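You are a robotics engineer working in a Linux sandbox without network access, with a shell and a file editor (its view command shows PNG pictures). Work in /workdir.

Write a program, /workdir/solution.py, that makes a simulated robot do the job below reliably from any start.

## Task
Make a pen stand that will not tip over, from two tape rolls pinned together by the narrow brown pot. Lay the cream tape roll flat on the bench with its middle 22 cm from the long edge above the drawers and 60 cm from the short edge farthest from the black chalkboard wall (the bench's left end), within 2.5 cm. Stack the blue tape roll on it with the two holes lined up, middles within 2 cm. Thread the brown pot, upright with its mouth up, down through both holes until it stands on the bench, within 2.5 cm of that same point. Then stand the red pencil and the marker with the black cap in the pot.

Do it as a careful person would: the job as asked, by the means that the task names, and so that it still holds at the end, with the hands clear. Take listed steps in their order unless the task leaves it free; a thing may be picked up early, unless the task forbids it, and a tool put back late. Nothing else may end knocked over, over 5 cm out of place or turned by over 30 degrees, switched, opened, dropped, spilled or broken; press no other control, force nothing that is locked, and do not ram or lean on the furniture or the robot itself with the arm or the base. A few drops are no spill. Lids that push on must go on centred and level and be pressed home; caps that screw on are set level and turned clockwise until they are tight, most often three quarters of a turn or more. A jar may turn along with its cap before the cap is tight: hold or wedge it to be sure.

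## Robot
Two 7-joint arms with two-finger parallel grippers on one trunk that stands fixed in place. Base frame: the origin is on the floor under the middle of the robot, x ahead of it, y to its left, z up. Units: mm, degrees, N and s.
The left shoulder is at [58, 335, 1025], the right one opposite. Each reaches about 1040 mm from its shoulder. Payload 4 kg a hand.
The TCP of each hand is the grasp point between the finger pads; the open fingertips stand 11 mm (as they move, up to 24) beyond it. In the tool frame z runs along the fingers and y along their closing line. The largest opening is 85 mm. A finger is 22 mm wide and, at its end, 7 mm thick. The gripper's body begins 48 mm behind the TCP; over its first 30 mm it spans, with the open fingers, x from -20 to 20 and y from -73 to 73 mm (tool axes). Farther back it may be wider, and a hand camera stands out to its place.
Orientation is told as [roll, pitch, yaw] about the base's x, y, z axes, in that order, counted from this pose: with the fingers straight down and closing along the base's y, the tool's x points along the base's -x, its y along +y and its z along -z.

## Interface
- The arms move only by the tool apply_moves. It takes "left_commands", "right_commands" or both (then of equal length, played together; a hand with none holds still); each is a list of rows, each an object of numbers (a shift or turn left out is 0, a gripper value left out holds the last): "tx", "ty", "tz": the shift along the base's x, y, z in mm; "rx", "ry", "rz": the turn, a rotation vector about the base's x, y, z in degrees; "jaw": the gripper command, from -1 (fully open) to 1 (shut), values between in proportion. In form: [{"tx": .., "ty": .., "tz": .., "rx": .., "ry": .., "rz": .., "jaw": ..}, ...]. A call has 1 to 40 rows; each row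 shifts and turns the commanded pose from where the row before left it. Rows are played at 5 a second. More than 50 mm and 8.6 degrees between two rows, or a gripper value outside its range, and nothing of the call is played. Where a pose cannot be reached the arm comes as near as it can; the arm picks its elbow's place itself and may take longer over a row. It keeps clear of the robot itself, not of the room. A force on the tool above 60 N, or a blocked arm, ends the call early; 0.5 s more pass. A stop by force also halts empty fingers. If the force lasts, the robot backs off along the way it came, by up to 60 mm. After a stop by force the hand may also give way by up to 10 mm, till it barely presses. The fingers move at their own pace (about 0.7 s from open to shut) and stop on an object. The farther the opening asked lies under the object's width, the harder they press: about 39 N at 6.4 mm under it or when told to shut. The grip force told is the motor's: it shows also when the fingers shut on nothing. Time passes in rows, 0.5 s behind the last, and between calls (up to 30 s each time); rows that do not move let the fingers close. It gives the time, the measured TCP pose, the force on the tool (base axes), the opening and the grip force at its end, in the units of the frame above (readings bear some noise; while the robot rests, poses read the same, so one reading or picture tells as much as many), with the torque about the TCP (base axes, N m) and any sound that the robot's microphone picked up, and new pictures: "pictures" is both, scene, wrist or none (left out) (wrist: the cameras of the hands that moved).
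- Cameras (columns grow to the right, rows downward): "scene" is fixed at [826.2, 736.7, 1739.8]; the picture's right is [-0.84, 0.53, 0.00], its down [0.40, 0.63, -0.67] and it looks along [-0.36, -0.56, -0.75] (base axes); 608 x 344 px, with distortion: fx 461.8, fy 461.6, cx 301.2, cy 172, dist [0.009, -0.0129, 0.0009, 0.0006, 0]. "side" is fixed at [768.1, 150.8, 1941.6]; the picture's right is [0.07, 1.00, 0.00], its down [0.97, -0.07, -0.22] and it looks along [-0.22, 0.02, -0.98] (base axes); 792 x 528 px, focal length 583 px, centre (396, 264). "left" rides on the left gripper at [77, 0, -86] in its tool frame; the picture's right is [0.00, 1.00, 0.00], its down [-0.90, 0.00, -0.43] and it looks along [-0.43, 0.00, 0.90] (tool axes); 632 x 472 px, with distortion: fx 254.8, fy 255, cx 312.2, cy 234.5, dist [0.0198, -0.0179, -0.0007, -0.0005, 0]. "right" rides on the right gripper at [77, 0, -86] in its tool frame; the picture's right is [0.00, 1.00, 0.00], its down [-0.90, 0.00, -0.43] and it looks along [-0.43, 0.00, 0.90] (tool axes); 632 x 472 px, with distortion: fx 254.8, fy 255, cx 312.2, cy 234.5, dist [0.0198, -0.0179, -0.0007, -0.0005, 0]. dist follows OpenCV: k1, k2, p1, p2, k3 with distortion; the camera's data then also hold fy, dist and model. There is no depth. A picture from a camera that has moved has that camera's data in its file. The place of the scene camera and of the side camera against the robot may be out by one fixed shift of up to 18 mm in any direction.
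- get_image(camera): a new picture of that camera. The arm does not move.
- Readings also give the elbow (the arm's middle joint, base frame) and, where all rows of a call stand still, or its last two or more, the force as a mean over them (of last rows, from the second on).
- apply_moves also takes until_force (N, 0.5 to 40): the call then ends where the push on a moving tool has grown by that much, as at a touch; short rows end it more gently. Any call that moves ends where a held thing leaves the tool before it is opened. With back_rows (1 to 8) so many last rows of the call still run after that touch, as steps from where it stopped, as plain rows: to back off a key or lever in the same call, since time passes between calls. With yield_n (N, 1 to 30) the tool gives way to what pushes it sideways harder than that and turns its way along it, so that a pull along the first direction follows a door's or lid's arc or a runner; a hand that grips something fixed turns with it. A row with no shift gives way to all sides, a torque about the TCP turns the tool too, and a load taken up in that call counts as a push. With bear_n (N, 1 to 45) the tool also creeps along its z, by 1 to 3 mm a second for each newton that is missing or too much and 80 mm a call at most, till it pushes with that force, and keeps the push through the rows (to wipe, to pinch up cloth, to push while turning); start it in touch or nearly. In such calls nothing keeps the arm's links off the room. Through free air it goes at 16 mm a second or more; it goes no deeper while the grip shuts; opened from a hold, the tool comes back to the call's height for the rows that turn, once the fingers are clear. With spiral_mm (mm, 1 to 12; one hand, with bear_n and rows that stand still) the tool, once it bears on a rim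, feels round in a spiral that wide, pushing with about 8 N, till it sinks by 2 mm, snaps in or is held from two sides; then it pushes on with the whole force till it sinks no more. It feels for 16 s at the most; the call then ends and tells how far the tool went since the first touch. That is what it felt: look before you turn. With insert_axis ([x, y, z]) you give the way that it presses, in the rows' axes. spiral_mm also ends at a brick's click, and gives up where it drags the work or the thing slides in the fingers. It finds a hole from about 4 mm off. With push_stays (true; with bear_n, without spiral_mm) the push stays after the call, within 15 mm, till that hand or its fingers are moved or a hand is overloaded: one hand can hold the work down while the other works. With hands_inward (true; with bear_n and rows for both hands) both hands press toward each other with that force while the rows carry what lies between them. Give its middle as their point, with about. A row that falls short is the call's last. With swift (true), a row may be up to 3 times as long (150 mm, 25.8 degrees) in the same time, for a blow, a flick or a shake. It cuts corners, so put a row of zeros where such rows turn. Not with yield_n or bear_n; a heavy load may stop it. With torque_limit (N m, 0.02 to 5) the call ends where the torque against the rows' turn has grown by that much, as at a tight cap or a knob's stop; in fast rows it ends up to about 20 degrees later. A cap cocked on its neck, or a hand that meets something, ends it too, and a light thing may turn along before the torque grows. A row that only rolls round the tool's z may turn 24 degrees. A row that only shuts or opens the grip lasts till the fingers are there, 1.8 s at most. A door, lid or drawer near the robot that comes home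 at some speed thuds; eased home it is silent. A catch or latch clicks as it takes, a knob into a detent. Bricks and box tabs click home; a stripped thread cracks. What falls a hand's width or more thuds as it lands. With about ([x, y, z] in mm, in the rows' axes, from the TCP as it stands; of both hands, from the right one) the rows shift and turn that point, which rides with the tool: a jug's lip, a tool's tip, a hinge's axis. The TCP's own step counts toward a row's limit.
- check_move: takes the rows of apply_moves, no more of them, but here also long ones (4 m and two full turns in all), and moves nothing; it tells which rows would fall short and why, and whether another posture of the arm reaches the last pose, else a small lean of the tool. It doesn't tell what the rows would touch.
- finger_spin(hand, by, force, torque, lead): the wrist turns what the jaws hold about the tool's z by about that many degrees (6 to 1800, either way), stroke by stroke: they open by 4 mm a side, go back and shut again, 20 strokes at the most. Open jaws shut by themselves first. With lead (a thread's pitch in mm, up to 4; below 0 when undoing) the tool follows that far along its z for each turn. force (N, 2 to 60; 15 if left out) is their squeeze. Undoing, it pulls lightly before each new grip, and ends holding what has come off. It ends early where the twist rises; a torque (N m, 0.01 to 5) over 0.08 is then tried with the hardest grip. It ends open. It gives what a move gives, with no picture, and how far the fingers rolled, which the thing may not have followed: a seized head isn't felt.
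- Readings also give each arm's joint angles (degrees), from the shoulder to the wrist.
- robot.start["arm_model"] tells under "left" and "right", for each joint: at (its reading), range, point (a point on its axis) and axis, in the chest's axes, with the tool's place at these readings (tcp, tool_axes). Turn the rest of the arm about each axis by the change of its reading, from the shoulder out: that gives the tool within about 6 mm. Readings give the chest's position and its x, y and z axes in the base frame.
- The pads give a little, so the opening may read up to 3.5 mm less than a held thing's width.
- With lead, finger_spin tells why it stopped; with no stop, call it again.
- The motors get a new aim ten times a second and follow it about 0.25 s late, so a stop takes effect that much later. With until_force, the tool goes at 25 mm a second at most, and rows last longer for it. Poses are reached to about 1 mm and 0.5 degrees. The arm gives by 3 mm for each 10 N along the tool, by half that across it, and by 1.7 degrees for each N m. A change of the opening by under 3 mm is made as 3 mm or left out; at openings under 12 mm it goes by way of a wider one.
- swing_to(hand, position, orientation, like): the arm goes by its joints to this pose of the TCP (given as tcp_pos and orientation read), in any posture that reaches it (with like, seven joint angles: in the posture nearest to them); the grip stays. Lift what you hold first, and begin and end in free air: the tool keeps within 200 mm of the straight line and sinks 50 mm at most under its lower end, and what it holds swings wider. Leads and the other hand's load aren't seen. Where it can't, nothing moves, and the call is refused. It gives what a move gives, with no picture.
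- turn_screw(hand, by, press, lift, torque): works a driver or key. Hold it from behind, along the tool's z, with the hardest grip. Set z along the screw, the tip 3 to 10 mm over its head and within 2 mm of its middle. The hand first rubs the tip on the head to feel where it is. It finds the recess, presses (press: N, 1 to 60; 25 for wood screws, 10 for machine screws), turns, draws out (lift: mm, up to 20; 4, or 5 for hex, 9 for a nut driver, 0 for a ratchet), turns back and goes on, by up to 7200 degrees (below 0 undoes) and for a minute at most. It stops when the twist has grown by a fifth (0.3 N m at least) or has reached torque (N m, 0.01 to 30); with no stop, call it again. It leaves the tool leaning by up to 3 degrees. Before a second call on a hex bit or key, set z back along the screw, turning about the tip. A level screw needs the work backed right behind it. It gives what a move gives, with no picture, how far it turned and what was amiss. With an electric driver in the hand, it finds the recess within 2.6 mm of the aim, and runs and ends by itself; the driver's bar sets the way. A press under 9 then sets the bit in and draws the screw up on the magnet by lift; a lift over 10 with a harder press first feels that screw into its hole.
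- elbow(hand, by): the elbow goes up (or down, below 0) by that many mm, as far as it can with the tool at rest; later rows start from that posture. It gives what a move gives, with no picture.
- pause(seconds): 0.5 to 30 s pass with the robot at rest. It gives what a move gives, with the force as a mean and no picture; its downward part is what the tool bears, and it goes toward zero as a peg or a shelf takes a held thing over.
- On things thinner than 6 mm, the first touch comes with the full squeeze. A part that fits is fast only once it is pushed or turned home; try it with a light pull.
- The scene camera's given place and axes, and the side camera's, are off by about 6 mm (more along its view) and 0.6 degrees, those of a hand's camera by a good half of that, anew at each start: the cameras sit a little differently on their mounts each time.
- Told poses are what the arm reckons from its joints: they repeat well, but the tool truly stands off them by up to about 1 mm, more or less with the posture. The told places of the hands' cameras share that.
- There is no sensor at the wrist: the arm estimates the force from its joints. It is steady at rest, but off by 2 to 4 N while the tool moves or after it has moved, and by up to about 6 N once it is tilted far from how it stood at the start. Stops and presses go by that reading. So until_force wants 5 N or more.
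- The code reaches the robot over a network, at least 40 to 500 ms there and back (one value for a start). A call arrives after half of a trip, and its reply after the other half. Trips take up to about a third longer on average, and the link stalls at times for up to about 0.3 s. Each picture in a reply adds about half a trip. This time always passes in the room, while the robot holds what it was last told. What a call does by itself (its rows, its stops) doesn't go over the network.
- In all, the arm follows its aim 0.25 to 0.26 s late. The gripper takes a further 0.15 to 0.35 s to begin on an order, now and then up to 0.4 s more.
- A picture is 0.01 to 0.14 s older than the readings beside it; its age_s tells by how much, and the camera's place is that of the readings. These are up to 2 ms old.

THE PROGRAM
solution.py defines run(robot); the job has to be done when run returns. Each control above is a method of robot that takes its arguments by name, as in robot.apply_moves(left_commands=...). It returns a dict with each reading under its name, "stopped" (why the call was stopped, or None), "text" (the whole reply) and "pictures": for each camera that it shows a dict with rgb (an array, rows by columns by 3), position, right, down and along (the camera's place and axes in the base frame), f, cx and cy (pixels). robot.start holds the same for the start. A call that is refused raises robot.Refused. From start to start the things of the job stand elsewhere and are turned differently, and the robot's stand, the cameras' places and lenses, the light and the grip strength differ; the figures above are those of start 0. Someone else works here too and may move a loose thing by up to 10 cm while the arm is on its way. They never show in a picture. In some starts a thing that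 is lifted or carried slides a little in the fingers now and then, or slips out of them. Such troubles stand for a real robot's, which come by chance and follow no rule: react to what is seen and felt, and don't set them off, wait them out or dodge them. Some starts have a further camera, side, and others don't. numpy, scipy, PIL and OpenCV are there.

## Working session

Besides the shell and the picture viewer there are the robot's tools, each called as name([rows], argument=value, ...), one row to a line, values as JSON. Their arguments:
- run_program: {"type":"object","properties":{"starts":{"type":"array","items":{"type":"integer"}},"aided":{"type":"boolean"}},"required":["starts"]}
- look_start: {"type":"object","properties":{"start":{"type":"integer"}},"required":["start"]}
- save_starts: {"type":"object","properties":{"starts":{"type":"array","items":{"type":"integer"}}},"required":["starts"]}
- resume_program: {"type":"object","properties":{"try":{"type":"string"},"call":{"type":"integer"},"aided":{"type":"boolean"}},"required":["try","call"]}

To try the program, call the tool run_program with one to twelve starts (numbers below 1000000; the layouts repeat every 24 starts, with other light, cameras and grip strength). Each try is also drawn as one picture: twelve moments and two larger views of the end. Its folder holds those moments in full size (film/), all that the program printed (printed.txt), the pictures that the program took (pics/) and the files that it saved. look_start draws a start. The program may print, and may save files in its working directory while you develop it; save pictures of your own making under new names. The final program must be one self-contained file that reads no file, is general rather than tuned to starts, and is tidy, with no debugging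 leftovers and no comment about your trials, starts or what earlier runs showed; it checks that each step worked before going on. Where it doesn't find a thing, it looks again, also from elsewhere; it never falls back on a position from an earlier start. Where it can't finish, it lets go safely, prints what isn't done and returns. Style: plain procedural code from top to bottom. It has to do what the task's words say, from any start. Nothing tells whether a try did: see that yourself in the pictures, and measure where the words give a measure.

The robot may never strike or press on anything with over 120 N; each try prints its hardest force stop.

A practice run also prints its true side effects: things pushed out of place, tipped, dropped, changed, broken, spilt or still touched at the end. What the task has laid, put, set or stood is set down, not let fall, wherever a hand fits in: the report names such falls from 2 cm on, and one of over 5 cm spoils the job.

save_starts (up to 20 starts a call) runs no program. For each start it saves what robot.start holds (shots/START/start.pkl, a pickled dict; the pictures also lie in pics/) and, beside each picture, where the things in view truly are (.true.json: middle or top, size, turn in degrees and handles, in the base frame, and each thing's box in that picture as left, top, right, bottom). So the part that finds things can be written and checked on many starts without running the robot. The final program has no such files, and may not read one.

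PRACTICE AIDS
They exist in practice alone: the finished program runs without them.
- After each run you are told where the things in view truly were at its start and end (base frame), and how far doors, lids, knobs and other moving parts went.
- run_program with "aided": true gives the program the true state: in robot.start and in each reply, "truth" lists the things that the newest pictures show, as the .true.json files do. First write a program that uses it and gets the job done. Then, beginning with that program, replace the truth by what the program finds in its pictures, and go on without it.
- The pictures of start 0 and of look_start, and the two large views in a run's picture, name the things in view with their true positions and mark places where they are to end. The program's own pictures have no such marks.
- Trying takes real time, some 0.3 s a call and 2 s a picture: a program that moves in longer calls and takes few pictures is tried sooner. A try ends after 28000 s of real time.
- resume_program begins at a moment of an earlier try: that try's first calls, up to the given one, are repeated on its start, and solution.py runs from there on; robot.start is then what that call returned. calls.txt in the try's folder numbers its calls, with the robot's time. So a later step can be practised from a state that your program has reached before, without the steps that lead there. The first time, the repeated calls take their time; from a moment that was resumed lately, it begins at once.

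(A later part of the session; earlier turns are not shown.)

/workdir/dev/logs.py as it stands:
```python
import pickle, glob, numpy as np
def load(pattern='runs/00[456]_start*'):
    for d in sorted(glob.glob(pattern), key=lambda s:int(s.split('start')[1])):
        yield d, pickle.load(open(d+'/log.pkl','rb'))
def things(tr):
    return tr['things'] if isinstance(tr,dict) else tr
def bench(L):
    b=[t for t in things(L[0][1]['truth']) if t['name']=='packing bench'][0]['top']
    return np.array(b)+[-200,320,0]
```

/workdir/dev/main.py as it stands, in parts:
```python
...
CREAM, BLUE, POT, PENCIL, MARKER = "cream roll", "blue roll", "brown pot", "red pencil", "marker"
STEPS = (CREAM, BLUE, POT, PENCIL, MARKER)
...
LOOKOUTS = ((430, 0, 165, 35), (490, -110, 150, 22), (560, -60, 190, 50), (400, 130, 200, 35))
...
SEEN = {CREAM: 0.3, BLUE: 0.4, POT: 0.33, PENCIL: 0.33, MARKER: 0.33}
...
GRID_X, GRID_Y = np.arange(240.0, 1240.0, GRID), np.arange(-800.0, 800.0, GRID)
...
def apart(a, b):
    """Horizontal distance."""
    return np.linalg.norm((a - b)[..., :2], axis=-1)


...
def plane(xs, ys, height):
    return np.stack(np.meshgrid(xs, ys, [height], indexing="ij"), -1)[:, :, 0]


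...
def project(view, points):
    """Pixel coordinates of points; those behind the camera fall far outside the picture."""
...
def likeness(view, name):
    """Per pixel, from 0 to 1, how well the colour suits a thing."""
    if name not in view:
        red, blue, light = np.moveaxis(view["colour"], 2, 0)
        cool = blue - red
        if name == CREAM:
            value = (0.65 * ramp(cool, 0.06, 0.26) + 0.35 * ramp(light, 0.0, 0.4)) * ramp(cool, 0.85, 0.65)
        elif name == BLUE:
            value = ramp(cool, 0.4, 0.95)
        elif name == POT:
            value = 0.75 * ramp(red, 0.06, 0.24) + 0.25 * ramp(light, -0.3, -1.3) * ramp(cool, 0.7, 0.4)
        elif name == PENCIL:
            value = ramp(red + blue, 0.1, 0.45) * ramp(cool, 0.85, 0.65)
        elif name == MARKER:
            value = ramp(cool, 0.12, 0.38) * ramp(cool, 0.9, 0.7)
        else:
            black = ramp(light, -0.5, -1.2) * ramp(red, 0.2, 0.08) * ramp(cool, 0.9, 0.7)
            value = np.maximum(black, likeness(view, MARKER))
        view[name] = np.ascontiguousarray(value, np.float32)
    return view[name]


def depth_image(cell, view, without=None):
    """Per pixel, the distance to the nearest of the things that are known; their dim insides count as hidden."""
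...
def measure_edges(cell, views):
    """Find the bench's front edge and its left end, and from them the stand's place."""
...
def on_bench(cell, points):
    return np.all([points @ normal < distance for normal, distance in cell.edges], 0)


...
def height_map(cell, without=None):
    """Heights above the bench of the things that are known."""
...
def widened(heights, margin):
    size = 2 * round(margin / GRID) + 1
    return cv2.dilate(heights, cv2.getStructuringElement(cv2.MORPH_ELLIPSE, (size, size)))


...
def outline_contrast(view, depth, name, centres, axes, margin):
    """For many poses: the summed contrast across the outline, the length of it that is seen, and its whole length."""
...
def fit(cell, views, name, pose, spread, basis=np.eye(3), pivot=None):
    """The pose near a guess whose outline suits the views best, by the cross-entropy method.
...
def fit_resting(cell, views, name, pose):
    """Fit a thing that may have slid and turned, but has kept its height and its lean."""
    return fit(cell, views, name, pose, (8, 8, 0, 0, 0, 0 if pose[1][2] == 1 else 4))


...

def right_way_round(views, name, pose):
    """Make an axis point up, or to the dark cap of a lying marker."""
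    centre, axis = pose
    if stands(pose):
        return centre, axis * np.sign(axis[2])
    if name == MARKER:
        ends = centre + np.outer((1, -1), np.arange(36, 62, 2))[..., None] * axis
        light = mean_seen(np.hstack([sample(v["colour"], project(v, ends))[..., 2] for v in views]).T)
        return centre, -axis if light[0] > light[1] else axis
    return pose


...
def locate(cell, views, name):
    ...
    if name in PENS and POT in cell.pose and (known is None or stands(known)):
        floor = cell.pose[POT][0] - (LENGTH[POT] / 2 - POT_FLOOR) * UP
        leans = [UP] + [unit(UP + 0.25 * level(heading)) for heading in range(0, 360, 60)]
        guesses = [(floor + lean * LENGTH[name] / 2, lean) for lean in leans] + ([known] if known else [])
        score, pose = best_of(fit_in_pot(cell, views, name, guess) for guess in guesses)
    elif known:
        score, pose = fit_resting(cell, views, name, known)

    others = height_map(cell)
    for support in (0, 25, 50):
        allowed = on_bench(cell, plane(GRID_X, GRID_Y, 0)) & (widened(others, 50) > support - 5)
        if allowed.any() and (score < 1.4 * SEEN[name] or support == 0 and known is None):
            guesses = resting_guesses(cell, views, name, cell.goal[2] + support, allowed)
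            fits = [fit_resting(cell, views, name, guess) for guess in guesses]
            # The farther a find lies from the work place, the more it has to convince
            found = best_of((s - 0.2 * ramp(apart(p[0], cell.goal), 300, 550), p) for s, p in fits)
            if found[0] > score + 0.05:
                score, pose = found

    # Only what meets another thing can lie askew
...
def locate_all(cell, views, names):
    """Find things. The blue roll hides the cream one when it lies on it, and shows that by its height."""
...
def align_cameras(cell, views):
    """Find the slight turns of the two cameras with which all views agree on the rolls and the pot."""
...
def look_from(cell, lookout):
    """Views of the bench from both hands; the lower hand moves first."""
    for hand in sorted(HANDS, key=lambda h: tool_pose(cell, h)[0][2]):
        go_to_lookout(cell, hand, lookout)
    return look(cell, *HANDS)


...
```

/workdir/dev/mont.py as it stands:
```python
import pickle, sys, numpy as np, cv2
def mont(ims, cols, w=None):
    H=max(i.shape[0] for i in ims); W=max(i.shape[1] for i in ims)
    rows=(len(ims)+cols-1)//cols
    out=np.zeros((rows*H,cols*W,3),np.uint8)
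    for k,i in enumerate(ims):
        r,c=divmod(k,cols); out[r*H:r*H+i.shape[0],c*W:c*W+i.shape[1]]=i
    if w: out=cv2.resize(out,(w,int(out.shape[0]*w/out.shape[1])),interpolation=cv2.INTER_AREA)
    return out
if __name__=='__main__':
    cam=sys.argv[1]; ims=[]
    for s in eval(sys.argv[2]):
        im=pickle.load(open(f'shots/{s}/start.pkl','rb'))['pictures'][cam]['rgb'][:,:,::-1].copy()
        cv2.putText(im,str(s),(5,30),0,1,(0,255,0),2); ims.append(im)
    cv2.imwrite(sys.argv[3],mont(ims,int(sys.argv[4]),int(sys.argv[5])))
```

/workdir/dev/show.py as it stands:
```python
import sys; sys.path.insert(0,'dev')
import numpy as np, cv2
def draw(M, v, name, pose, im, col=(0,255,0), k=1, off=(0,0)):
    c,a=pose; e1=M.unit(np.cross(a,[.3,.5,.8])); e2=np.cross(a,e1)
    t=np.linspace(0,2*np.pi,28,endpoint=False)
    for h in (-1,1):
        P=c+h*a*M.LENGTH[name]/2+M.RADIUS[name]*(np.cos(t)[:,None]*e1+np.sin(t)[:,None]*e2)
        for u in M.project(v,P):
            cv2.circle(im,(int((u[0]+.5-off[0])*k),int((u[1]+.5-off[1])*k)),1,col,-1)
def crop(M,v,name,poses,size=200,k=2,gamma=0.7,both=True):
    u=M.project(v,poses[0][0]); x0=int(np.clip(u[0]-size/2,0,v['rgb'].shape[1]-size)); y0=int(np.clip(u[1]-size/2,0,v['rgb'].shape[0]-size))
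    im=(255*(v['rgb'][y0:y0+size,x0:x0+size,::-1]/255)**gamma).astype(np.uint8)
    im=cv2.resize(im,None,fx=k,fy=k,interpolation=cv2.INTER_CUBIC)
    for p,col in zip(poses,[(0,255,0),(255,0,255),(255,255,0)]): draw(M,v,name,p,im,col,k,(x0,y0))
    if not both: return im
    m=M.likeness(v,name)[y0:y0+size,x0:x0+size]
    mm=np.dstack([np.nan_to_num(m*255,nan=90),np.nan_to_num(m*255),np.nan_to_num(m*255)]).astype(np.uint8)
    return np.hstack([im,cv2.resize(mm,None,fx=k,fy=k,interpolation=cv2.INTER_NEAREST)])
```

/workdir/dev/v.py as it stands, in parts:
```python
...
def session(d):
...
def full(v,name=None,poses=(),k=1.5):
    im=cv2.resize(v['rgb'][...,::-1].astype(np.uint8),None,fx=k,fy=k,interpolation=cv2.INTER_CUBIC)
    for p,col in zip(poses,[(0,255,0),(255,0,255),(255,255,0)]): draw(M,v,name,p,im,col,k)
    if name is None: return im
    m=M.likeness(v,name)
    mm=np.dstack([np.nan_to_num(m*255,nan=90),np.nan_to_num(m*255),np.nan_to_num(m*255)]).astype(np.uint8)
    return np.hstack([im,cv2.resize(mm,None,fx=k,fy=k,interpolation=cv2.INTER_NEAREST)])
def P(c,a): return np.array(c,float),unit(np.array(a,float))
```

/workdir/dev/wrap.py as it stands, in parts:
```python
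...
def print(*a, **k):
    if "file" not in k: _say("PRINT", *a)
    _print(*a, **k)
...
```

```bash
cd /workdir && cat runs/006_start12/out.txt | cut -c1-250 | head -60; python - <<'E'
import pickle
L=pickle.load(open('runs/006_start12/log.pkl','rb'))
for k,(t,r) in enumerate(L):
    if 40<k<60: print(k,t[-50:],r.get('right_gripper_width'),r.get('right_tcp_pos'),r.get('stopped'))
E
```

```text
survey left t 5.7 err [ 0.2 -1.2 -0.7] ang 0.1 F [-1.1, -1.5, 0.4] w 85.3 0.1 J [-26.5, -18.0, -30.1, 108.3, -6.9, 42.6, -2.8] None
survey right t 11.4 err [-0.8 -0.3 -0.7] ang 0.2 F [-0.3, 1.4, -2.7] w 85.3 0.0 J [-66.6, -31.2, -43.4, 108.3, -42.7, 55.1, 31.9] None
   look survey left [('masking ', [677.0, 13.0, 862.0], 0), ('masking ', [767.0, -213.0, 862.0], 0), ('brush po', [847.0, -46.0, 900.0], 0), ('pencil', [500.0, 85.0, 854.0], 9), ('marker', [532.0, -136.0, 858.0], 90)]
   look survey right [('masking ', [677.0, 13.0, 862.0], 0), ('masking ', [767.0, -213.0, 862.0], 0), ('brush po', [847.0, -46.0, 900.0], 0), ('pencil', [500.0, 85.0, 854.0], 9), ('marker', [532.0, -136.0, 858.0], 90)]
   look survey scene [('masking ', [677.0, 13.0, 862.0], 0), ('masking ', [767.0, -213.0, 862.0], 0), ('brush po', [847.0, -46.0, 900.0], 0), ('pencil', [500.0, 85.0, 854.0], 9), ('marker', [532.0, -136.0, 858.0], 90)]
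park left t 14.1 err [-0.3  0.4  0.1] ang 0.4 F [-1.9, -0.7, -1.3] w 85.3 0.1 J [-16.0, -3.1, -12.3, 101.2, -15.7, 61.0, 36.3] None
park right t 15.9 err [-0.2 -0.1 -0.1] ang 0.3 F [0.0, 1.6, -0.3] w 85.3 0.1 J [-71.9, -3.4, -50.7, 100.2, -18.8, 62.3, 40.2] None
ring hover left t 18.5 err [-0.1 -0.3  0.4] ang 0.3 F [-0.5, -0.5, -0.5] w 85.3 0.0 J [21.2, 46.0, -15.6, 49.1, 12.4, 76.2, -5.7] None
   look ring hover left [('masking ', [677.0, 13.0, 862.0], 0), ('masking ', [767.0, -213.0, 862.0], 0), ('brush po', [847.0, -46.0, 900.0], 0), ('pencil', [500.0, 85.0, 854.0], 9), ('marker', [532.0, -136.0, 858.0], 90)]
ring above left t 20.6 err [-0.1 -0.   0.1] ang 0.0 F [-0.8, -0.6, -0.2] w 46.4 0.1 J [17.4, 52.7, -15.1, 48.2, 12.4, 70.3, -1.3] None
   look ring above left [('masking ', [677.0, 13.0, 862.0], 0), ('masking ', [767.0, -213.0, 862.0], 0), ('brush po', [847.0, -46.0, 900.0], 0), ('pencil', [500.0, 85.0, 854.0], 9), ('marker', [532.0, -136.0, 858.0], 90)]
ring down left t 23.5 err [-0.7  0.3 -0.4] ang 0.1 F [-1.2, -0.6, 0.5] w 46.4 0.1 J [17.2, 54.5, -14.6, 53.0, 12.8, 63.8, -1.9] None
grip left t 25.0 F [-1.3, -0.2, 1.0] w 18.4 29.2 None
   look ring gripped left [('masking ', [677.0, 13.0, 863.0], 0), ('masking ', [767.0, -213.0, 862.0], 0), ('brush po', [847.0, -46.0, 900.0], 0), ('pencil', [500.0, 85.0, 854.0], 9), ('marker', [532.0, -136.0, 858.0], 90)]
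ring lift left t 26.9 err [-0.1  0.3  0.1] ang 0.1 F [-1.8, 0.0, -0.5] w 18.4 28.6 J [17.5, 52.7, -14.8, 48.2, 12.2, 70.3, -1.2] None
   look ring lifted left [('masking ', [678.0, 13.0, 908.0], 0), ('masking ', [767.0, -213.0, 862.0], 0), ('brush po', [847.0, -46.0, 900.0], 0), ('pencil', [500.0, 85.0, 854.0], 9), ('marker', [532.0, -136.0, 858.0], 90)]
ring carry left t 28.6 err [ 0.7 -0.2 -0.5] ang 0.3 F [0.5, -1.1, -0.4] w 18.4 29.2 J [23.3, 56.2, -15.1, 40.9, 12.5, 74.0, -0.9] None
   look ring carried left [('masking ', [663.0, -51.0, 907.0], 0), ('masking ', [767.0, -213.0, 862.0], 0), ('brush po', [847.0, -46.0, 900.0], 0), ('pencil', [500.0, 85.0, 854.0], 9), ('marker', [532.0, -136.0, 858.0], 90)]
ring lower left t 30.3 err [0.3 0.5 0.5] ang 0.2 F [-0.6, -2.6, -0.9] w 18.4 28.6 J [22.9, 57.2, -14.9, 45.5, 12.8, 68.4, -1.0] None
ring touch left t 32.3 err [-0.4 -0.2  5.7] ang 0.2 F [-0.6, -1.5, -0.6] w 18.4 29.1 J [23.0, 57.5, -14.7, 46.4, 12.8, 67.2, -1.2] stopped in row 5 (left hand): the force on the tool changed by as much as was asked; the commanded pose now lies on the
release left t 33.6 F [-0.4, -1.7, -1.1] w 40.5 0.0 None
ring leave left t 35.1 err [-0.3  0.2 -0.3] ang 0.4 F [-1.9, 0.7, -1.9] w 40.5 0.1 J [23.9, 55.9, -14.5, 38.5, 12.3, 76.8, -0.3] None
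ring check left t 36.9 err [0.2 0.1 0.2] ang 0.3 F [-0.5, -0.3, 0.3] w 85.3 0.1 J [27.2, 49.1, -14.7, 41.5, 11.7, 80.3, -4.6] None
   look ring check left [('masking ', [662.0, -51.0, 862.0], 0), ('masking ', [767.0, -213.0, 862.0], 0), ('brush po', [847.0, -46.0, 900.0], 0), ('pencil', [500.0, 85.0, 854.0], 9), ('marker', [532.0, -136.0, 858.0], 90)]
park left t 40.8 err [-0.3  0.1  0.2] ang 0.2 F [-2.4, -0.6, -0.2] w 85.3 0.0 J [-13.2, -3.2, -10.1, 101.2, -14.8, 60.9, 35.4] None
ring hover right t 43.5 err [ 0.7  0.2 -0.4] ang 0.3 F [-1.4, -0.1, 0.2] w 85.3 0.1 J [-0.4, 52.9, -32.9, 39.4, 27.4, 82.8, -10.0] None
   look ring hover right [('masking ', [662.0, -51.0, 862.0], 0), ('masking ', [767.0, -213.0, 862.0], 0), ('brush po', [847.0, -46.0, 900.0], 0), ('pencil', [500.0, 85.0, 854.0], 9), ('marker', [532.0, -136.0, 858.0], 90)]
ring above right t 45.2 err [-0.2  0.2  0.7] ang 0.3 F [-0.8, 2.1, 0.1] w 46.4 0.0 J [-4.2, 59.3, -33.8, 38.9, 29.7, 76.9, -6.5] None
   look ring above right [('masking ', [662.0, -51.0, 862.0], 0), ('masking ', [767.0, -213.0, 862.0], 0), ('brush po', [847.0, -46.0, 900.0], 0), ('pencil', [500.0, 85.0, 854.0], 9), ('marker', [532.0, -136.0, 858.0], 90)]
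ring down right t 48.0 err [-0.5 -0.5 -0.8] ang 0.3 F [-1.0, 1.0, 0.5] w 45.9 0.0 J [-5.0, 60.8, -32.7, 44.6, 30.1, 70.2, -8.1] None
grip right t 49.6 F [0.2, 0.0, 1.5] w 19.2 28.2 None
   look ring gripped right [('masking ', [662.0, -51.0, 862.0], 0), ('masking ', [767.0, -215.0, 863.0], 0), ('brush po', [847.0, -46.0, 900.0], 0), ('pencil', [500.0, 85.0, 854.0], 9), ('marker', [532.0, -136.0, 858.0], 90)]
ring lift right t 51.6 err [ 0.3  1.  -1. ] ang 0.2 F [-0.7, 0.9, -1.0] w 19.2 29.1 J [-2.9, 58.8, -32.5, 34.7, 28.3, 80.9, -5.4] None
   look ring lifted right [('masking ', [662.0, -51.0, 862.0], 0), ('masking ', [768.0, -213.0, 931.0], 0), ('brush po', [847.0, -46.0, 900.0], 0), ('pencil', [500.0, 85.0, 854.0], 9), ('marker', [532.0, -136.0, 858.0], 90)]
ring carry right t 54.3 err [ 0.3 -1.1  0.9] ang 0.2 F [-1.0, 0.6, -1.6] w 19.2 29.3 J [6.0, 50.4, -36.5, 54.7, 29.5, 72.3, -10.5] None
   look ring carried right [('masking ', [662.0, -51.0, 862.0], 0), ('masking ', [662.0, -52.0, 934.0], 0), ('brush po', [847.0, -46.0, 900.0], 0), ('pencil', [500.0, 85.0, 854.0], 9), ('marker', [532.0, -136.0, 858.0], 90)]
ring lower right t 55.9 err [-0.4 -0.2 -0. ] ang 0.2 F [-0.6, 1.3, -0.9] w 19.2 28.6 J [5.1, 52.4, -37.3, 58.7, 31.8, 67.6, -12.6] None
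ring touch right t 57.9 err [1.1 0.6 6. ] ang 0.3 F [-1.3, 1.7, -0.3] w 19.2 29.0 J [5.3, 52.8, -36.8, 59.5, 31.9, 66.1, -12.9] stopped in row 5 (right hand): the force on the tool changed by as much as was asked; the commanded pose now lies on the r
release right t 59.2 F [-1.3, 1.9, -0.5] w 40.5 0.0 None
ring leave right t 60.7 err [-0.2  0.1 -0.4] ang 0.2 F [-0.2, 1.3, -1.4] w 40.5 0.1 J [6.2, 50.0, -37.3, 53.1, 29.8, 74.3, -10.4] None
ring check right t 62.3 err [-0.1 -0.1  0.2] ang 0.4 F [-0.9, 0.7, 0.2] w 85.3 0.1 J [9.0, 44.7, -37.6, 56.8, 28.0, 76.2, -15.2] None
   look ring check right [('masking ', [662.0, -51.0, 862.0], 0), ('masking ', [663.0, -52.0, 887.0], 0), ('brush po', [847.0, -46.0, 900.0], 0), ('pencil', [500.0, 85.0, 854.0], 9), ('marker', [532.0, -136.0, 858.0], 90)]
park right t 65.4 err [-0.3  0.5  0.2] ang 0.4 F [-0.3, 1.5, -0.9] w 85.3 0.1 J [-57.7, -3.5, -38.0, 100.8, -17.6, 61.3, 38.6] None
pot hover right t 68.5 err [ 0.6 -0.  -0.4] ang 0.3 F [0.1, 0.7, -0.9] w 85.3 0.0 J [7.9, 48.4, -31.6, 49.3, 30.8, 53.1, -13.7] None
   look pot hover right [('masking ', [662.0, -51.0, 862.0], 0), ('masking ', [663.0, -52.0, 887.0], 0), ('brush po', [847.0, -46.0, 900.0], 0), ('pencil', [500.0, 85.0, 854.0], 9), ('marker', [532.0, -136.0, 858.0], 90)]
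pot above right t 70.2 err [-0.4 -0.1  0.3] ang 0.4 F [0.0, 0.8, -0.7] w 85.3 0.0 J [8.8, 53.9, -31.4, 48.5, 34.4, 48.5, -15.9] None
   look pot above right [('masking ', [662.0, -51.0, 862.0], 0), ('masking ', [663.0, -52.0, 887.0], 0), ('brush po', [847.0, -46.0, 900.0], 0), ('pencil', [500.0, 85.0, 854.0], 9), ('marker', [532.0, -136.0, 858.0], 90)]
pot down right t 73.4 err [-0.2  0.8 -0.4] ang 0.6 F [-0.7, 0.1, 0.0] w 85.3 0.1 J [9.6, 59.4, -30.4, 45.8, 34.5, 45.5, -14.9] None
grip right t 75.4 F [-0.1, 0.4, -1.0] w 59.1 28.9 None
   look pot gripped right [('masking ', [662.0, -51.0, 862.0], 0), ('masking ', [663.0, -52.0, 887.0], 0), ('brush po', [847.0, -46.0, 900.0], 0), ('pencil', [500.0, 85.0, 854.0], 9), ('marker', [532.0, -136.0, 858.0], 90)]
pot lift right t 78.4 err [-0.1 -0.4  0.7] ang 0.3 F [-1.4, -0.4, -1.9] w 0.0 23.1 J [11.3, 57.0, -30.9, 37.4, 32.4, 55.2, -11.7] stopped in row 5 (right hand): the held thing left the tool; the commanded pose is now the measured one
   look pot lifted right [('masking ', [662.0, -51.0, 862.0], 0), ('masking ', [663.0, -52.0, 887.0], 0), ('brush po', [880.0, -118.0, 879.0], 88), ('pencil', [500.0, 85.0, 854.0], 9), ('marker', [532.0, -136.0, 858.0], 90)]
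pot carry right t 79.7 err [1.672e+02 2.700e+00 1.000e-01] ang 4.9 F [1.0, 0.9, -0.9] w 0.0 23.5 J [10.1, 53.8, -30.7, 44.6, 32.5, 51.8, -13.8] stopped in row 1 (right hand): the held thing left the tool; the commanded pose is now the measured one
watch left t 83.3 err [-1.1  1.4  0.3] ang 0.2 F [-2.5, -0.6, -0.3] w 85.3 0.0 J [-16.9, 32.3, -7.4, 115.0, -94.9, 70.5, 147.0] None
   look pot carried right [('masking ', [662.0, -51.0, 862.0], 0), ('masking ', [663.0, -52.0, 887.0], 0), ('brush po', [880.0, -118.0, 879.0], 88), ('pencil', [500.0, 85.0, 854.0], 9), ('marker', [532.0, -136.0, 858.0], 90)]
   look pot carried left [('masking ', [662.0, -51.0, 862.0], 0), ('masking ', [663.0, -52.0, 887.0], 0), ('brush po', [880.0, -118.0, 879.0], 88), ('pencil', [500.0, 85.0, 854.0], 9), ('marker', [532.0, -136.0, 858.0], 90)]
pot lower right t 91.8 err [0.1 0.5 0.1] ang 0.2 F [-0.3, 0.6, -1.3] w 0.0 23.7 J [9.4, 35.4, -24.2, 91.8, 36.0, 23.6, -29.3] None
pot touch right t 93.5 err [ 0.6  0.1 -0.2] ang 0.3 F [-1.2, 0.6, -0.9] w 0.0 23.5 J [11.2, 36.1, -21.5, 93.1, 37.5, 20.9, -31.2] None
release right t 95.5 F [-1.2, 0.6, -0.8] w 84.8 0.1 None
pot leave right t 97.2 err [-0.7 -0.4  0. ] ang 0.5 F [-0.3, 0.4, -2.2] w 84.8 0.0 J [3.1, 28.3, -32.1, 93.1, 32.5, 29.8, -26.0] None
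41 ring check 85.3 [634.8, -62.9, 1000.2] None
42 ring check None None None
43 park 85.3 [461.7, -379.5, 1120.2] None
44 pot hover 85.3 [800.7, -63.2, 1039.6] None
45 pot hover None None None
46 pot above 85.3 [825.0, -54.0, 985.3] None
47 pot above None None None
48 pot down 85.3 [844.0, -46.2, 934.6] None
49 grip 59.1 [844.3, -46.5, 934.4] None
50 pot gripped None None None
51 pot lift 0.0 [844.1, -47.4, 1005.7] stopped in row 5 (right hand): the held thing left the tool; the commanded pose is now the measured one
52 pot lifted None None None
53 pot carry 0.0 [826.5, -48.6, 1005.1] stopped in row 1 (right hand): the held thing left the tool; the commanded pose is now the measured one
54 watch 0.0 [826.6, -48.5, 1005.2] None
55 pot carried None None None
56 pot carried None None None
57 pot lower 0.0 [659.4, -50.8, 943.1] None
58 pot touch 0.0 [659.9, -51.2, 928.8] None
59 release 84.8 [660.0, -51.3, 928.9] None
```

```bash
cd /workdir && cat > dev/resume.py <<'E'


# ---- development: resumed tries know the bench's height
def measure_bench(cell):
    cell.goal[2] = 850.3
    views = [view for lookout in LOOKOUTS[:2] for view in look_from(cell, lookout)]
    measure_edges(cell, views)
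    locate_all(cell, views, STEPS)
    views = align_cameras(cell, views)
    measure_edges(cell, views)
    cell.pose = {}
    locate_all(cell, views, STEPS)
E
cat dev/main.py dev/resume.py dev/wrap.py > solution.py
```

```text
(no output)
```

resume_program(try="006_start12", call=51, aided=true)

```text
start 12: the program ran to its end; ended at 772 s after 303 calls; force stops 0; side effects: brush pot tipped; picture: runs/015_start12/film.png
truly, at the start (base frame, mm): masking tape middle [677.0, 13.0, 862.0], turned -158.0 degrees; packing bench top [862.0, -370.0, 850.0], turned -90.0 degrees; masking tape middle [767.0, -213.0, 862.0], turned -176.0 degrees; brush pot middle [847.0, -46.0, 900.0], turned 167.0 degrees; pencil middle [500.0, 85.0, 854.0], turned 13.0 degrees; brush pot top [847.0, -46.0, 854.0], turned 167.0 degrees; marker middle [532.0, -136.0, 858.0], turned -90.0 degrees; marker cap middle [532.0, -82.0, 858.0], turned -90.0 degrees; left bench drawer middle [649.0, 177.0, 730.0], slid to 0.0 (shut 0.0, open 360.0)
truly, at the end (base frame, mm): masking tape middle [662.0, -51.0, 862.0], turned -163.0 degrees; packing bench top [862.0, -370.0, 850.0], turned -90.0 degrees; masking tape middle [663.0, -52.0, 887.0], turned -160.0 degrees; brush pot middle [880.0, -118.0, 879.0], turned -159.0 degrees; pencil middle [500.0, 85.0, 854.0], turned 13.0 degrees; brush pot top [861.0, -76.0, 877.0], turned -159.0 degrees; marker middle [532.0, -136.0, 858.0], turned -90.0 degrees; marker cap middle [532.0, -82.0, 858.0], turned -90.0 degrees
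truly, parts that move: left bench drawer slides from 0 (shut) to 360 (open) mm: 0 at the start, 0 to 0 on the way, 0 at the end; middle bench drawer slides from 0 (shut) to 360 (open) mm: 0 at the start, 0 to 0 on the way, 0 at the end; desk fan speed dial turns from 0 (shut) to 120 (open) degrees: 0 at the start, 0 to 0 on the way, 0 at the end
Setback: the right arm was stopped on its way
Setback: the cream roll is not to be seen
Setback: the cream roll is not to be seen
Setback: the cream roll is not to be seen
Setback: the cream roll is not to be seen
Setback: the cream roll is not to be seen
Setback: the cream roll is not to be seen
Setback: the cream roll is not to be seen
Setback: the cream roll is not to be seen
Setback: the cream roll is not to be seen
Setback: the cream roll is not to be seen
Setback: the cream roll is not to be seen
Setback: the cream roll is not to be seen
Setback: the cream roll is not to be seen
Setback: the cream roll is not to be seen
Setback: the cream roll is not to be seen
Setback: the cream roll is not to be seen
Setback: the cream roll is not to be seen
Not in place: cream roll, blue roll, brown pot, red pencil, marker
```

```bash
cd /workdir && head -40 runs/015_start12/dbg.txt | cut -c1-200; python - <<'E'
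import pickle
L=pickle.load(open('runs/015_start12/log.pkl','rb'))
for k,(t,r) in enumerate(L[:16]):
    print(k,t[-50:],r.get('right_gripper_width'),r.get('right_tcp_pos'),r.get('stopped'))
E
```

```text
1 PRINT Setback: the right arm was stopped on its way
10 goal [660.0 -46.1 850.3] [180.0, 89.5] {'left': '[-0.8 -2.6 2.0]', 'right': '[1.0 -4.0 -3.8]'}
10 locate blue roll 0.27 MISSING
10 locate cream roll 0.10 MISSING
10 locate brown pot 0.52 [880.0 -119.7 877.9] [-0.35 0.94 0.00] err [-0.0 -1.7 -1.1] truetilt 88
10 locate red pencil 0.76 [503.9 88.8 854.3] [0.98 0.22 0.00] err [3.9 3.8 0.3] truetilt 9
10 locate marker 0.72 [531.9 -129.4 858.8] [0.01 1.00 0.00] err [-0.1 6.6 0.8] truetilt 90
10 goal [660.0 -44.1 850.3] [180.0, 89.5] {'left': '[-0.8 -2.6 2.0]', 'right': '[1.0 -4.0 -3.8]'}
10 locate blue roll 0.28 MISSING
10 locate cream roll 0.09 MISSING
10 locate brown pot 0.19 MISSING
10 locate red pencil 0.76 [503.3 89.3 854.3] [0.98 0.22 0.00] err [3.3 4.3 0.3] truetilt 9
10 locate marker 0.72 [531.1 -128.9 858.8] [0.01 1.00 0.00] err [-0.9 7.1 0.8] truetilt 90
14 locate blue roll 0.32 MISSING
14 locate cream roll 0.09 MISSING
14 locate brown pot 0.40 [874.9 -110.9 877.9] [0.38 -0.92 0.00] err [-5.1 7.1 -1.1] truetilt 88
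14 locate red pencil 0.80 [503.0 89.8 854.3] [0.98 0.22 0.00] err [3.0 4.8 0.3] truetilt 9
14 locate marker 0.66 [530.6 -128.6 858.8] [0.01 1.00 0.00] err [-1.4 7.4 0.8] truetilt 90
18 locate blue roll 0.28 MISSING
18 locate cream roll 0.09 MISSING
22 locate blue roll 0.29 MISSING
22 locate cream roll 0.08 MISSING
26 locate blue roll 0.28 MISSING
26 locate cream roll 0.08 MISSING
28 PRINT Setback: the cream roll is not to be seen
30 locate blue roll 0.32 MISSING
30 locate cream roll 0.09 MISSING
30 locate brown pot 0.51 [877.9 -116.6 877.9] [0.43 -0.90 0.00] err [-2.1 1.4 -1.1] truetilt 88
30 locate red pencil 0.82 [502.9 89.9 854.3] [0.98 0.22 0.00] err [2.9 4.9 0.3] truetilt 9
30 locate marker 0.62 [530.6 -128.7 858.8] [0.00 1.00 0.00] err [-1.4 7.3 0.8] truetilt 90
34 locate blue roll 0.28 MISSING
34 locate cream roll 0.09 MISSING
38 locate blue roll 0.29 MISSING
38 locate cream roll 0.08 MISSING
42 locate blue roll 0.28 MISSING
42 locate cream roll 0.08 MISSING
44 PRINT Setback: the cream roll is not to be seen
46 locate blue roll 0.32 MISSING
46 locate cream roll 0.09 MISSING
46 locate brown pot 0.51 [878.1 -116.4 877.9] [0.44 -0.90 0.00] err [-1.9 1.6 -1.1] truetilt 88
0 start 0.0 [844.1, -47.3, 1005.9] stopped in row 5 (right hand): the held thing left the tool; the commanded pose is now the measured one
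1 e_bench/look_from/go_to_lookout/travel/follow/play 0.0 [825.2, -63.9, 1017.8] stopped in row 1 (right hand): the held thing left the tool; the commanded pose is now the measured one
2 e_bench/look_from/go_to_lookout/travel/follow/play 84.8 [487.9, -334.6, 1188.0] None
3 e_bench/look_from/go_to_lookout/travel/follow/play 84.8 [488.4, -334.6, 1188.4] None
4 run/measure_bench/look_from/look None None None
5 run/measure_bench/look_from/look None None None
6 e_bench/look_from/go_to_lookout/travel/follow/play 84.8 [548.1, -224.3, 1174.4] None
7 run/measure_bench/look_from/go_to_lookout 84.8 [548.2, -224.3, 1174.6] None
8 e_bench/look_from/go_to_lookout/travel/follow/play 84.8 [548.2, -224.3, 1174.4] None
9 run/measure_bench/look_from/look None None None
10 run/measure_bench/look_from/look None None None
11 /survey/look_from/go_to_lookout/travel/follow/play 84.8 [487.1, -335.3, 1189.9] None
12 /survey/look_from/go_to_lookout/travel/follow/play 84.8 [487.9, -334.9, 1190.0] None
13 run/survey/look_from/look None None None
14 run/survey/look_from/look None None None
15 /survey/look_from/go_to_lookout/travel/follow/play 84.8 [548.6, -224.1, 1174.0] None
```

View /workdir/runs/015_start12/film.png

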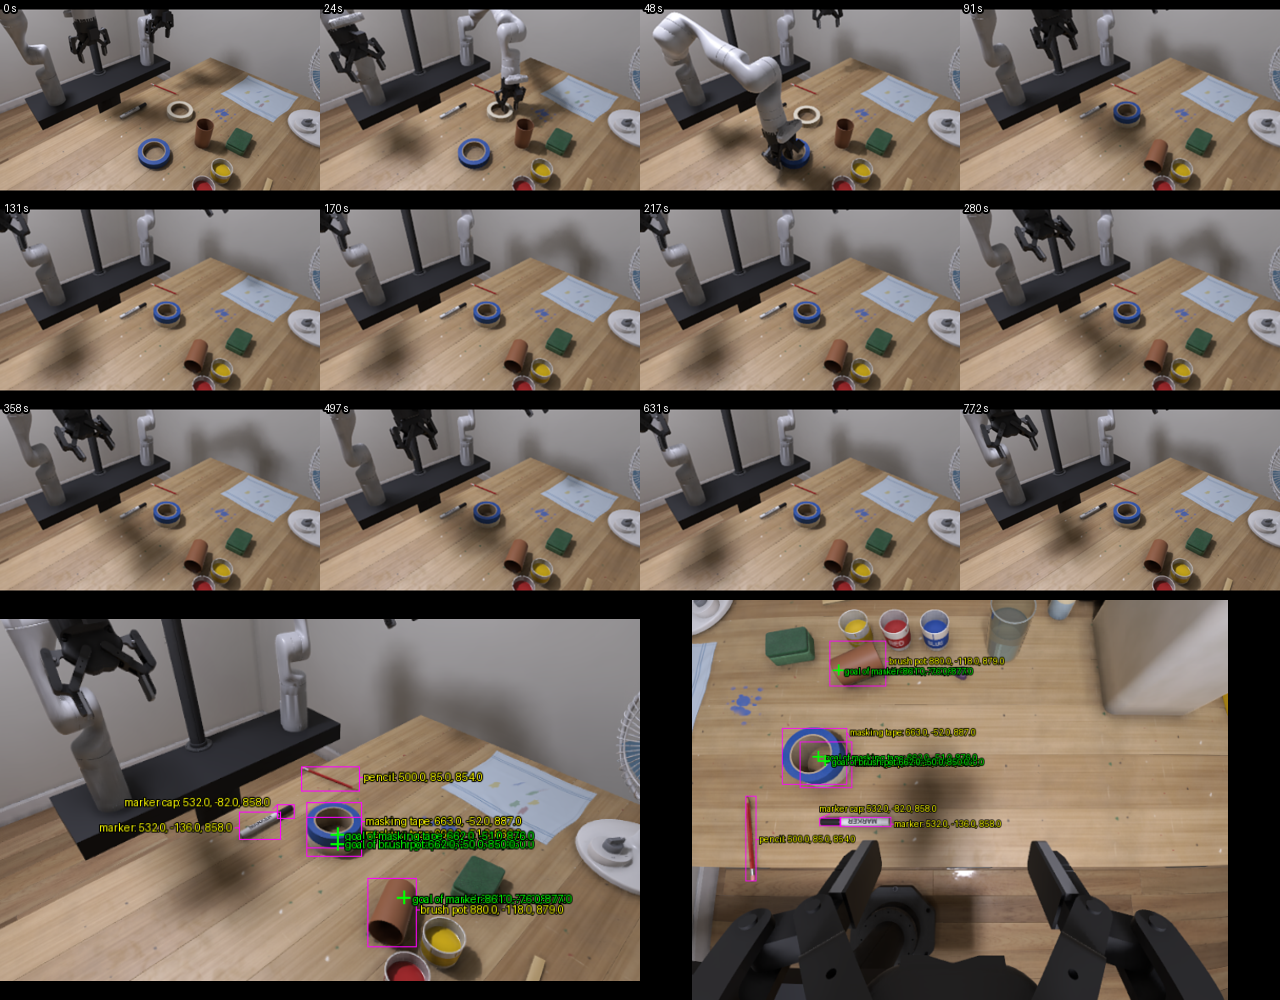

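```bash
cd /workdir && cat > dev/t10.py <<'E'
from v import *
L,cell,view=session('runs/015_start12')
cell.goal=np.array([660,-46,850.3])
ks=[k for k,(t,r) in enumerate(L) if k and r['call']=='get_image'][:14]
print(ks)
ims=[]
for pair in ([13,14],[17,18],[21,22],[25,26]):
    vs=[view(k) for k in pair]
    for lean in (0,0.047):
        out=''
        ps=[]
        for s in (1,-1):
            for rep in range(2):
                sc,p=fit_resting(cell,vs,POT,P([880,-118,878],[s*0.41,-s*0.91,lean])); out+=f' {s}: {sc:.3f} {p[0].round(0)} {p[1].round(2)}'
            ps.append(p)
        print(pair,lean,out)
    row=[]
    for v in vs:
        c=project(v,np.array([880,-118,878.])).astype(int)
        im=full(v,None,k=4); 
        m=M.likeness(v,POT); mm=cv2.resize(np.dstack([np.nan_to_num(m*255)]*3).astype(np.uint8),None,fx=4,fy=4)
        for I in (im,mm):
            I=cv2.copyMakeBorder(I,300,300,300,300,cv2.BORDER_CONSTANT)
            row.append(I[c[1]*4+120:c[1]*4+480,c[0]*4+120:c[0]*4+480])
    ims.append(np.hstack(row))
cv2.imwrite('dev/o.png',np.vstack(ims))
E
python dev/t10.py
```

```text
[4, 5, 9, 10, 13, 14, 17, 18, 21, 22, 25, 26, 29, 30]
[13, 14] 0  1: 0.458 [ 880. -118.  878.] [ 0.44 -0.9   0.  ] 1: 0.458 [ 880. -118.  878.] [ 0.44 -0.9   0.  ] -1: 0.449 [ 880. -120.  878.] [-0.37  0.93  0.  ] -1: 0.447 [ 880. -120.  878.] [-0.38  0.92  0.  ]
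[13, 14] 0.047  1: 0.452 [ 880. -118.  878.] [ 0.41 -0.91  0.05] 1: 0.452 [ 880. -118.  878.] [ 0.41 -0.91  0.05] -1: 0.450 [ 880. -120.  878.] [-0.39  0.92  0.05] -1: 0.449 [ 880. -120.  878.] [-0.4   0.92  0.05]
[17, 18] 0  1: 0.542 [ 879. -119.  878.] [ 0.42 -0.91  0.  ] 1: 0.539 [ 879. -118.  878.] [ 0.43 -0.9   0.  ] -1: 0.571 [ 880. -120.  878.] [-0.34  0.94  0.  ] -1: 0.564 [ 880. -120.  878.] [-0.35  0.94  0.  ]
[17, 18] 0.047  1: 0.546 [ 879. -119.  878.] [ 0.4  -0.92  0.05] 1: 0.547 [ 879. -119.  878.] [ 0.4  -0.92  0.05] -1: 0.563 [ 880. -120.  878.] [-0.36  0.93  0.05] -1: 0.563 [ 880. -120.  878.] [-0.36  0.93  0.05]
[21, 22] 0  1: 0.465 [ 879. -117.  878.] [ 0.42 -0.91  0.  ] 1: 0.465 [ 879. -117.  878.] [ 0.42 -0.91  0.  ] -1: 0.441 [ 880. -119.  878.] [-0.37  0.93  0.  ] -1: 0.441 [ 880. -119.  878.] [-0.37  0.93  0.  ]
[21, 22] 0.047  1: 0.448 [ 879. -117.  878.] [ 0.4  -0.92  0.05] 1: 0.449 [ 879. -117.  878.] [ 0.4  -0.92  0.05] -1: 0.435 [ 880. -118.  878.] [-0.39  0.92  0.05] -1: 0.436 [ 880. -119.  878.] [-0.38  0.92  0.05]
[25, 26] 0  1: 0.579 [ 881. -118.  878.] [ 0.42 -0.91  0.  ] 1: 0.579 [ 881. -118.  878.] [ 0.42 -0.91  0.  ] -1: 0.552 [ 882. -120.  878.] [-0.45  0.89  0.  ] -1: 0.551 [ 882. -120.  878.] [-0.45  0.89  0.  ]
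[25, 26] 0.047  1: 0.600 [ 881. -118.  878.] [ 0.38 -0.92  0.05] 1: 0.600 [ 881. -118.  878.] [ 0.38 -0.92  0.05] -1: 0.527 [ 882. -120.  878.] [-0.45  0.89  0.05] -1: 0.526 [ 882. -120.  878.] [-0.45  0.89  0.05]
```

View /workdir/dev/o.png

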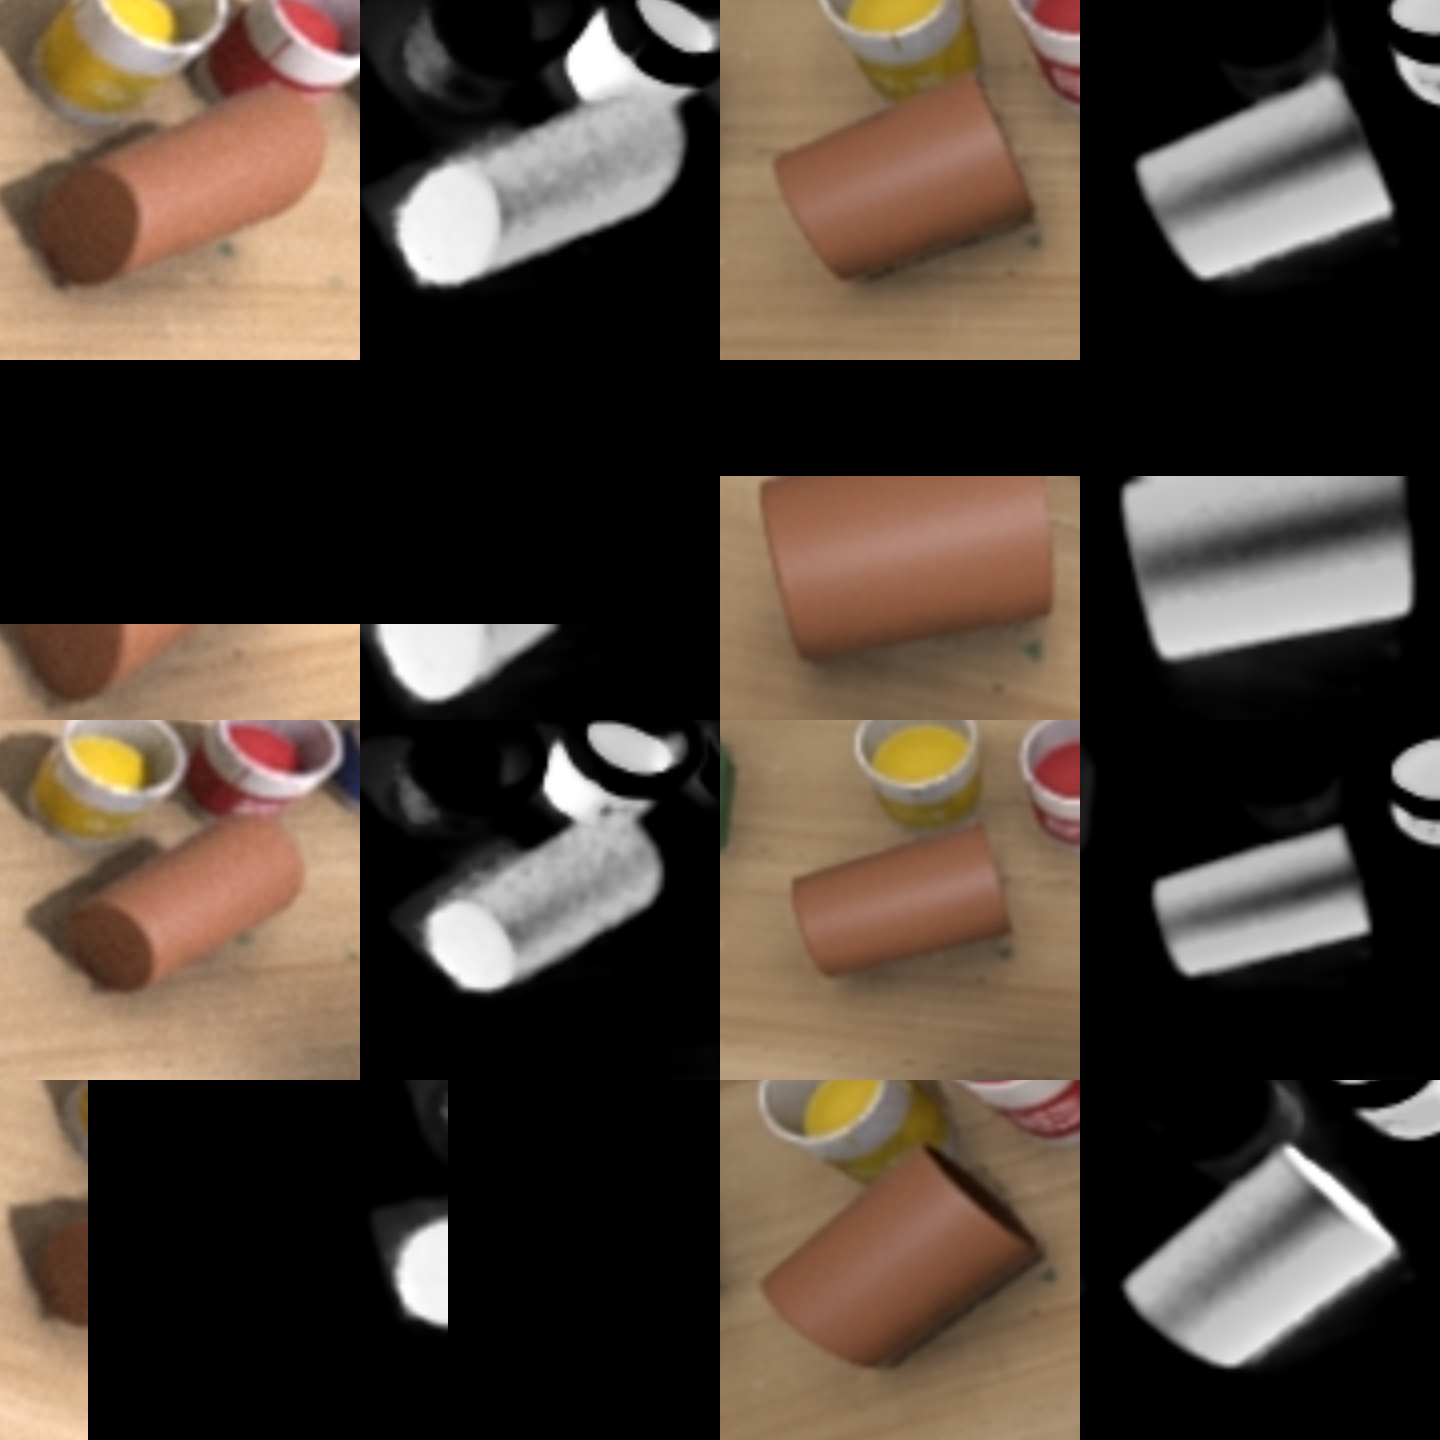

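```bash
cd /workdir && cat > dev/t10.py <<'E'
from v import *
L,cell,view=session('runs/015_start12')
cell.goal=np.array([660,-46,850.3])
for k in (4,5,9,10,13,14,17,18,21,22,25,26):
    v=view(k); out=''
    for spread in ((8,8,0,0,0,4),(8,8,4,0,0,4)):
        out+=' |'
        for s in (1,-1):
            sc,p=fit(cell,[v],POT,P([880,-118,878],[s*0.41,-s*0.91,0.047]),spread)
            c,seen,whole=outline_contrast(v,depth_image(cell,v,POT),POT,p[0][None],p[1][None],1.2)
            out+=f' {s:+d}: {sc:.3f} {(c/(seen+1))[0]:.3f}'
    print(k,v['camera'],out)
E
python dev/t10.py
```

```text
4 left  | +1: 0.457 0.297 -1: 0.434 0.291 | +1: 0.464 0.302 -1: 0.443 0.306
5 right  | +1: 0.520 0.348 -1: 0.418 0.273 | +1: 0.526 0.365 -1: 0.421 0.280
9 left  | +1: 0.467 0.341 -1: 0.487 0.364 | +1: 0.497 0.418 -1: 0.504 0.406
10 right  | +1: 0.520 0.427 -1: 0.515 0.429 | +1: 0.498 0.389 -1: 0.521 0.436
13 left  | +1: 0.460 0.301 -1: 0.449 0.318 | +1: 0.462 0.309 -1: 0.449 0.316
14 right  | +1: 0.506 0.331 -1: 0.416 0.276 | +1: 0.522 0.361 -1: 0.425 0.281
17 left  | +1: 0.474 0.424 -1: 0.453 0.344 | +1: 0.445 0.326 -1: 0.468 0.382
18 right  | +1: 0.519 0.429 -1: 0.477 0.378 | +1: 0.518 0.428 -1: 0.496 0.396
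21 left  | +1: 0.415 0.266 -1: 0.422 0.286 | +1: 0.429 0.288 -1: 0.422 0.289
22 right  | +1: 0.493 0.334 -1: 0.394 0.247 | +1: 0.499 0.336 -1: 0.401 0.251
25 left  | +1: 0.449 0.404 -1: 0.447 0.408 | +1: 0.486 0.462 -1: 0.453 0.415
26 right  | +1: 0.591 0.386 -1: 0.504 0.334 | +1: 0.601 0.404 -1: 0.504 0.336
```

```bash
cd /workdir && python - <<'E'
s=open('dev/main.py').read()
def rep(a,b):
    global s
    assert s.count(a)==1,a
    s=s.replace(a,b)
rep('''def right_way_round(views, name, pose):
    """Make an axis point up, or to the dark cap of a lying marker."""
''','''def right_way_round(cell, views, name, pose):
    """Make an axis point up, to the wide end of a lying pot, or to the dark cap of a lying marker."""
''')
rep('''    if name == MARKER:
        ends = centre''','''    if name == POT:
        as_is, reverse = (sum(fit_resting(cell, [v], name, (centre, s * axis))[0] for v in views) for s in (1, -1))
        return centre, -axis if reverse > as_is else axis
    if name == MARKER:
        ends = centre''')
rep("right_way_round(views, name, pose)\n    return score","right_way_round(cell, views, name, pose)\n    return score")
rep('''    others = height_map(cell)
    for support in (0, 25, 50):
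        allowed = on_bench(cell, plane(GRID_X, GRID_Y, 0)) & (widened(others, 50) > support - 5)
''','''    others, ground = height_map(cell), plane(GRID_X, GRID_Y, 0)
    for support in (0, 25, 50):
        allowed = on_bench(cell, ground) & ((widened(others, 50) > support - 5) | (apart(ground, cell.goal) < 30))
''')
rep("        if allowed.any() and (score < 1.4 * SEEN[name] or support == 0 and known is None):","        if score < 1.4 * SEEN[name] or support == 0 and known is None:")
open('dev/main.py','w').write(s)
E
cat dev/main.py dev/resume.py dev/wrap.py > solution.py
```

```text
(no output)
```

resume_program(try="006_start12", call=51, aided=true)

```text
start 12: the program ran to its end; ended at 315 s after 130 calls; force stops 0; side effects: brush pot tipped; picture: runs/016_start12/film.png
truly, at the start (base frame, mm): masking tape middle [677.0, 13.0, 862.0], turned -158.0 degrees; packing bench top [862.0, -370.0, 850.0], turned -90.0 degrees; masking tape middle [767.0, -213.0, 862.0], turned -176.0 degrees; brush pot middle [847.0, -46.0, 900.0], turned 167.0 degrees; pencil middle [500.0, 85.0, 854.0], turned 13.0 degrees; brush pot top [847.0, -46.0, 854.0], turned 167.0 degrees; marker middle [532.0, -136.0, 858.0], turned -90.0 degrees; marker cap middle [532.0, -82.0, 858.0], turned -90.0 degrees; left bench drawer middle [649.0, 177.0, 730.0], slid to 0.0 (shut 0.0, open 360.0)
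truly, at the end (base frame, mm): masking tape middle [662.0, -51.0, 862.0], turned -163.0 degrees; packing bench top [862.0, -370.0, 850.0], turned -90.0 degrees; masking tape middle [663.0, -52.0, 887.0], turned -160.0 degrees; brush pot middle [834.0, 26.0, 879.0], turned -171.0 degrees; pencil middle [500.0, 85.0, 854.0], turned 13.0 degrees; brush pot top [842.0, -19.0, 877.0], turned -171.0 degrees; marker middle [532.0, -136.0, 858.0], turned -90.0 degrees; marker cap middle [532.0, -82.0, 858.0], turned -90.0 degrees
truly, parts that move: left bench drawer slides from 0 (shut) to 360 (open) mm: 0 at the start, 0 to 0 on the way, 0 at the end; desk fan speed dial turns from 0 (shut) to 120 (open) degrees: 0 at the start, 0 to 0 on the way, 0 at the end
Setback: the right arm was stopped on its way
Setback: the left hand did not get where it should
Setback: the left hand did not get where it should
Setback: the left hand did not get where it should
Setback: the left hand did not get where it should
Setback: the left hand did not get where it should
Setback: the left hand did not get where it should
Setback: the left hand did not get where it should
Setback: the left hand did not get where it should
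Setback: the left hand did not get where it should
Setback: the left hand did not get where it should
Setback: the left hand did not get where it should
Setback: the left hand did not get where it should
Setback: the left hand did not get where it should
Setback: the left hand did not get where it should
Setback: the left hand did not get where it should
Setback: the left hand did not get where it should
Setback: the left hand did not get where it should
Not in place: brown pot, red pencil, marker
```

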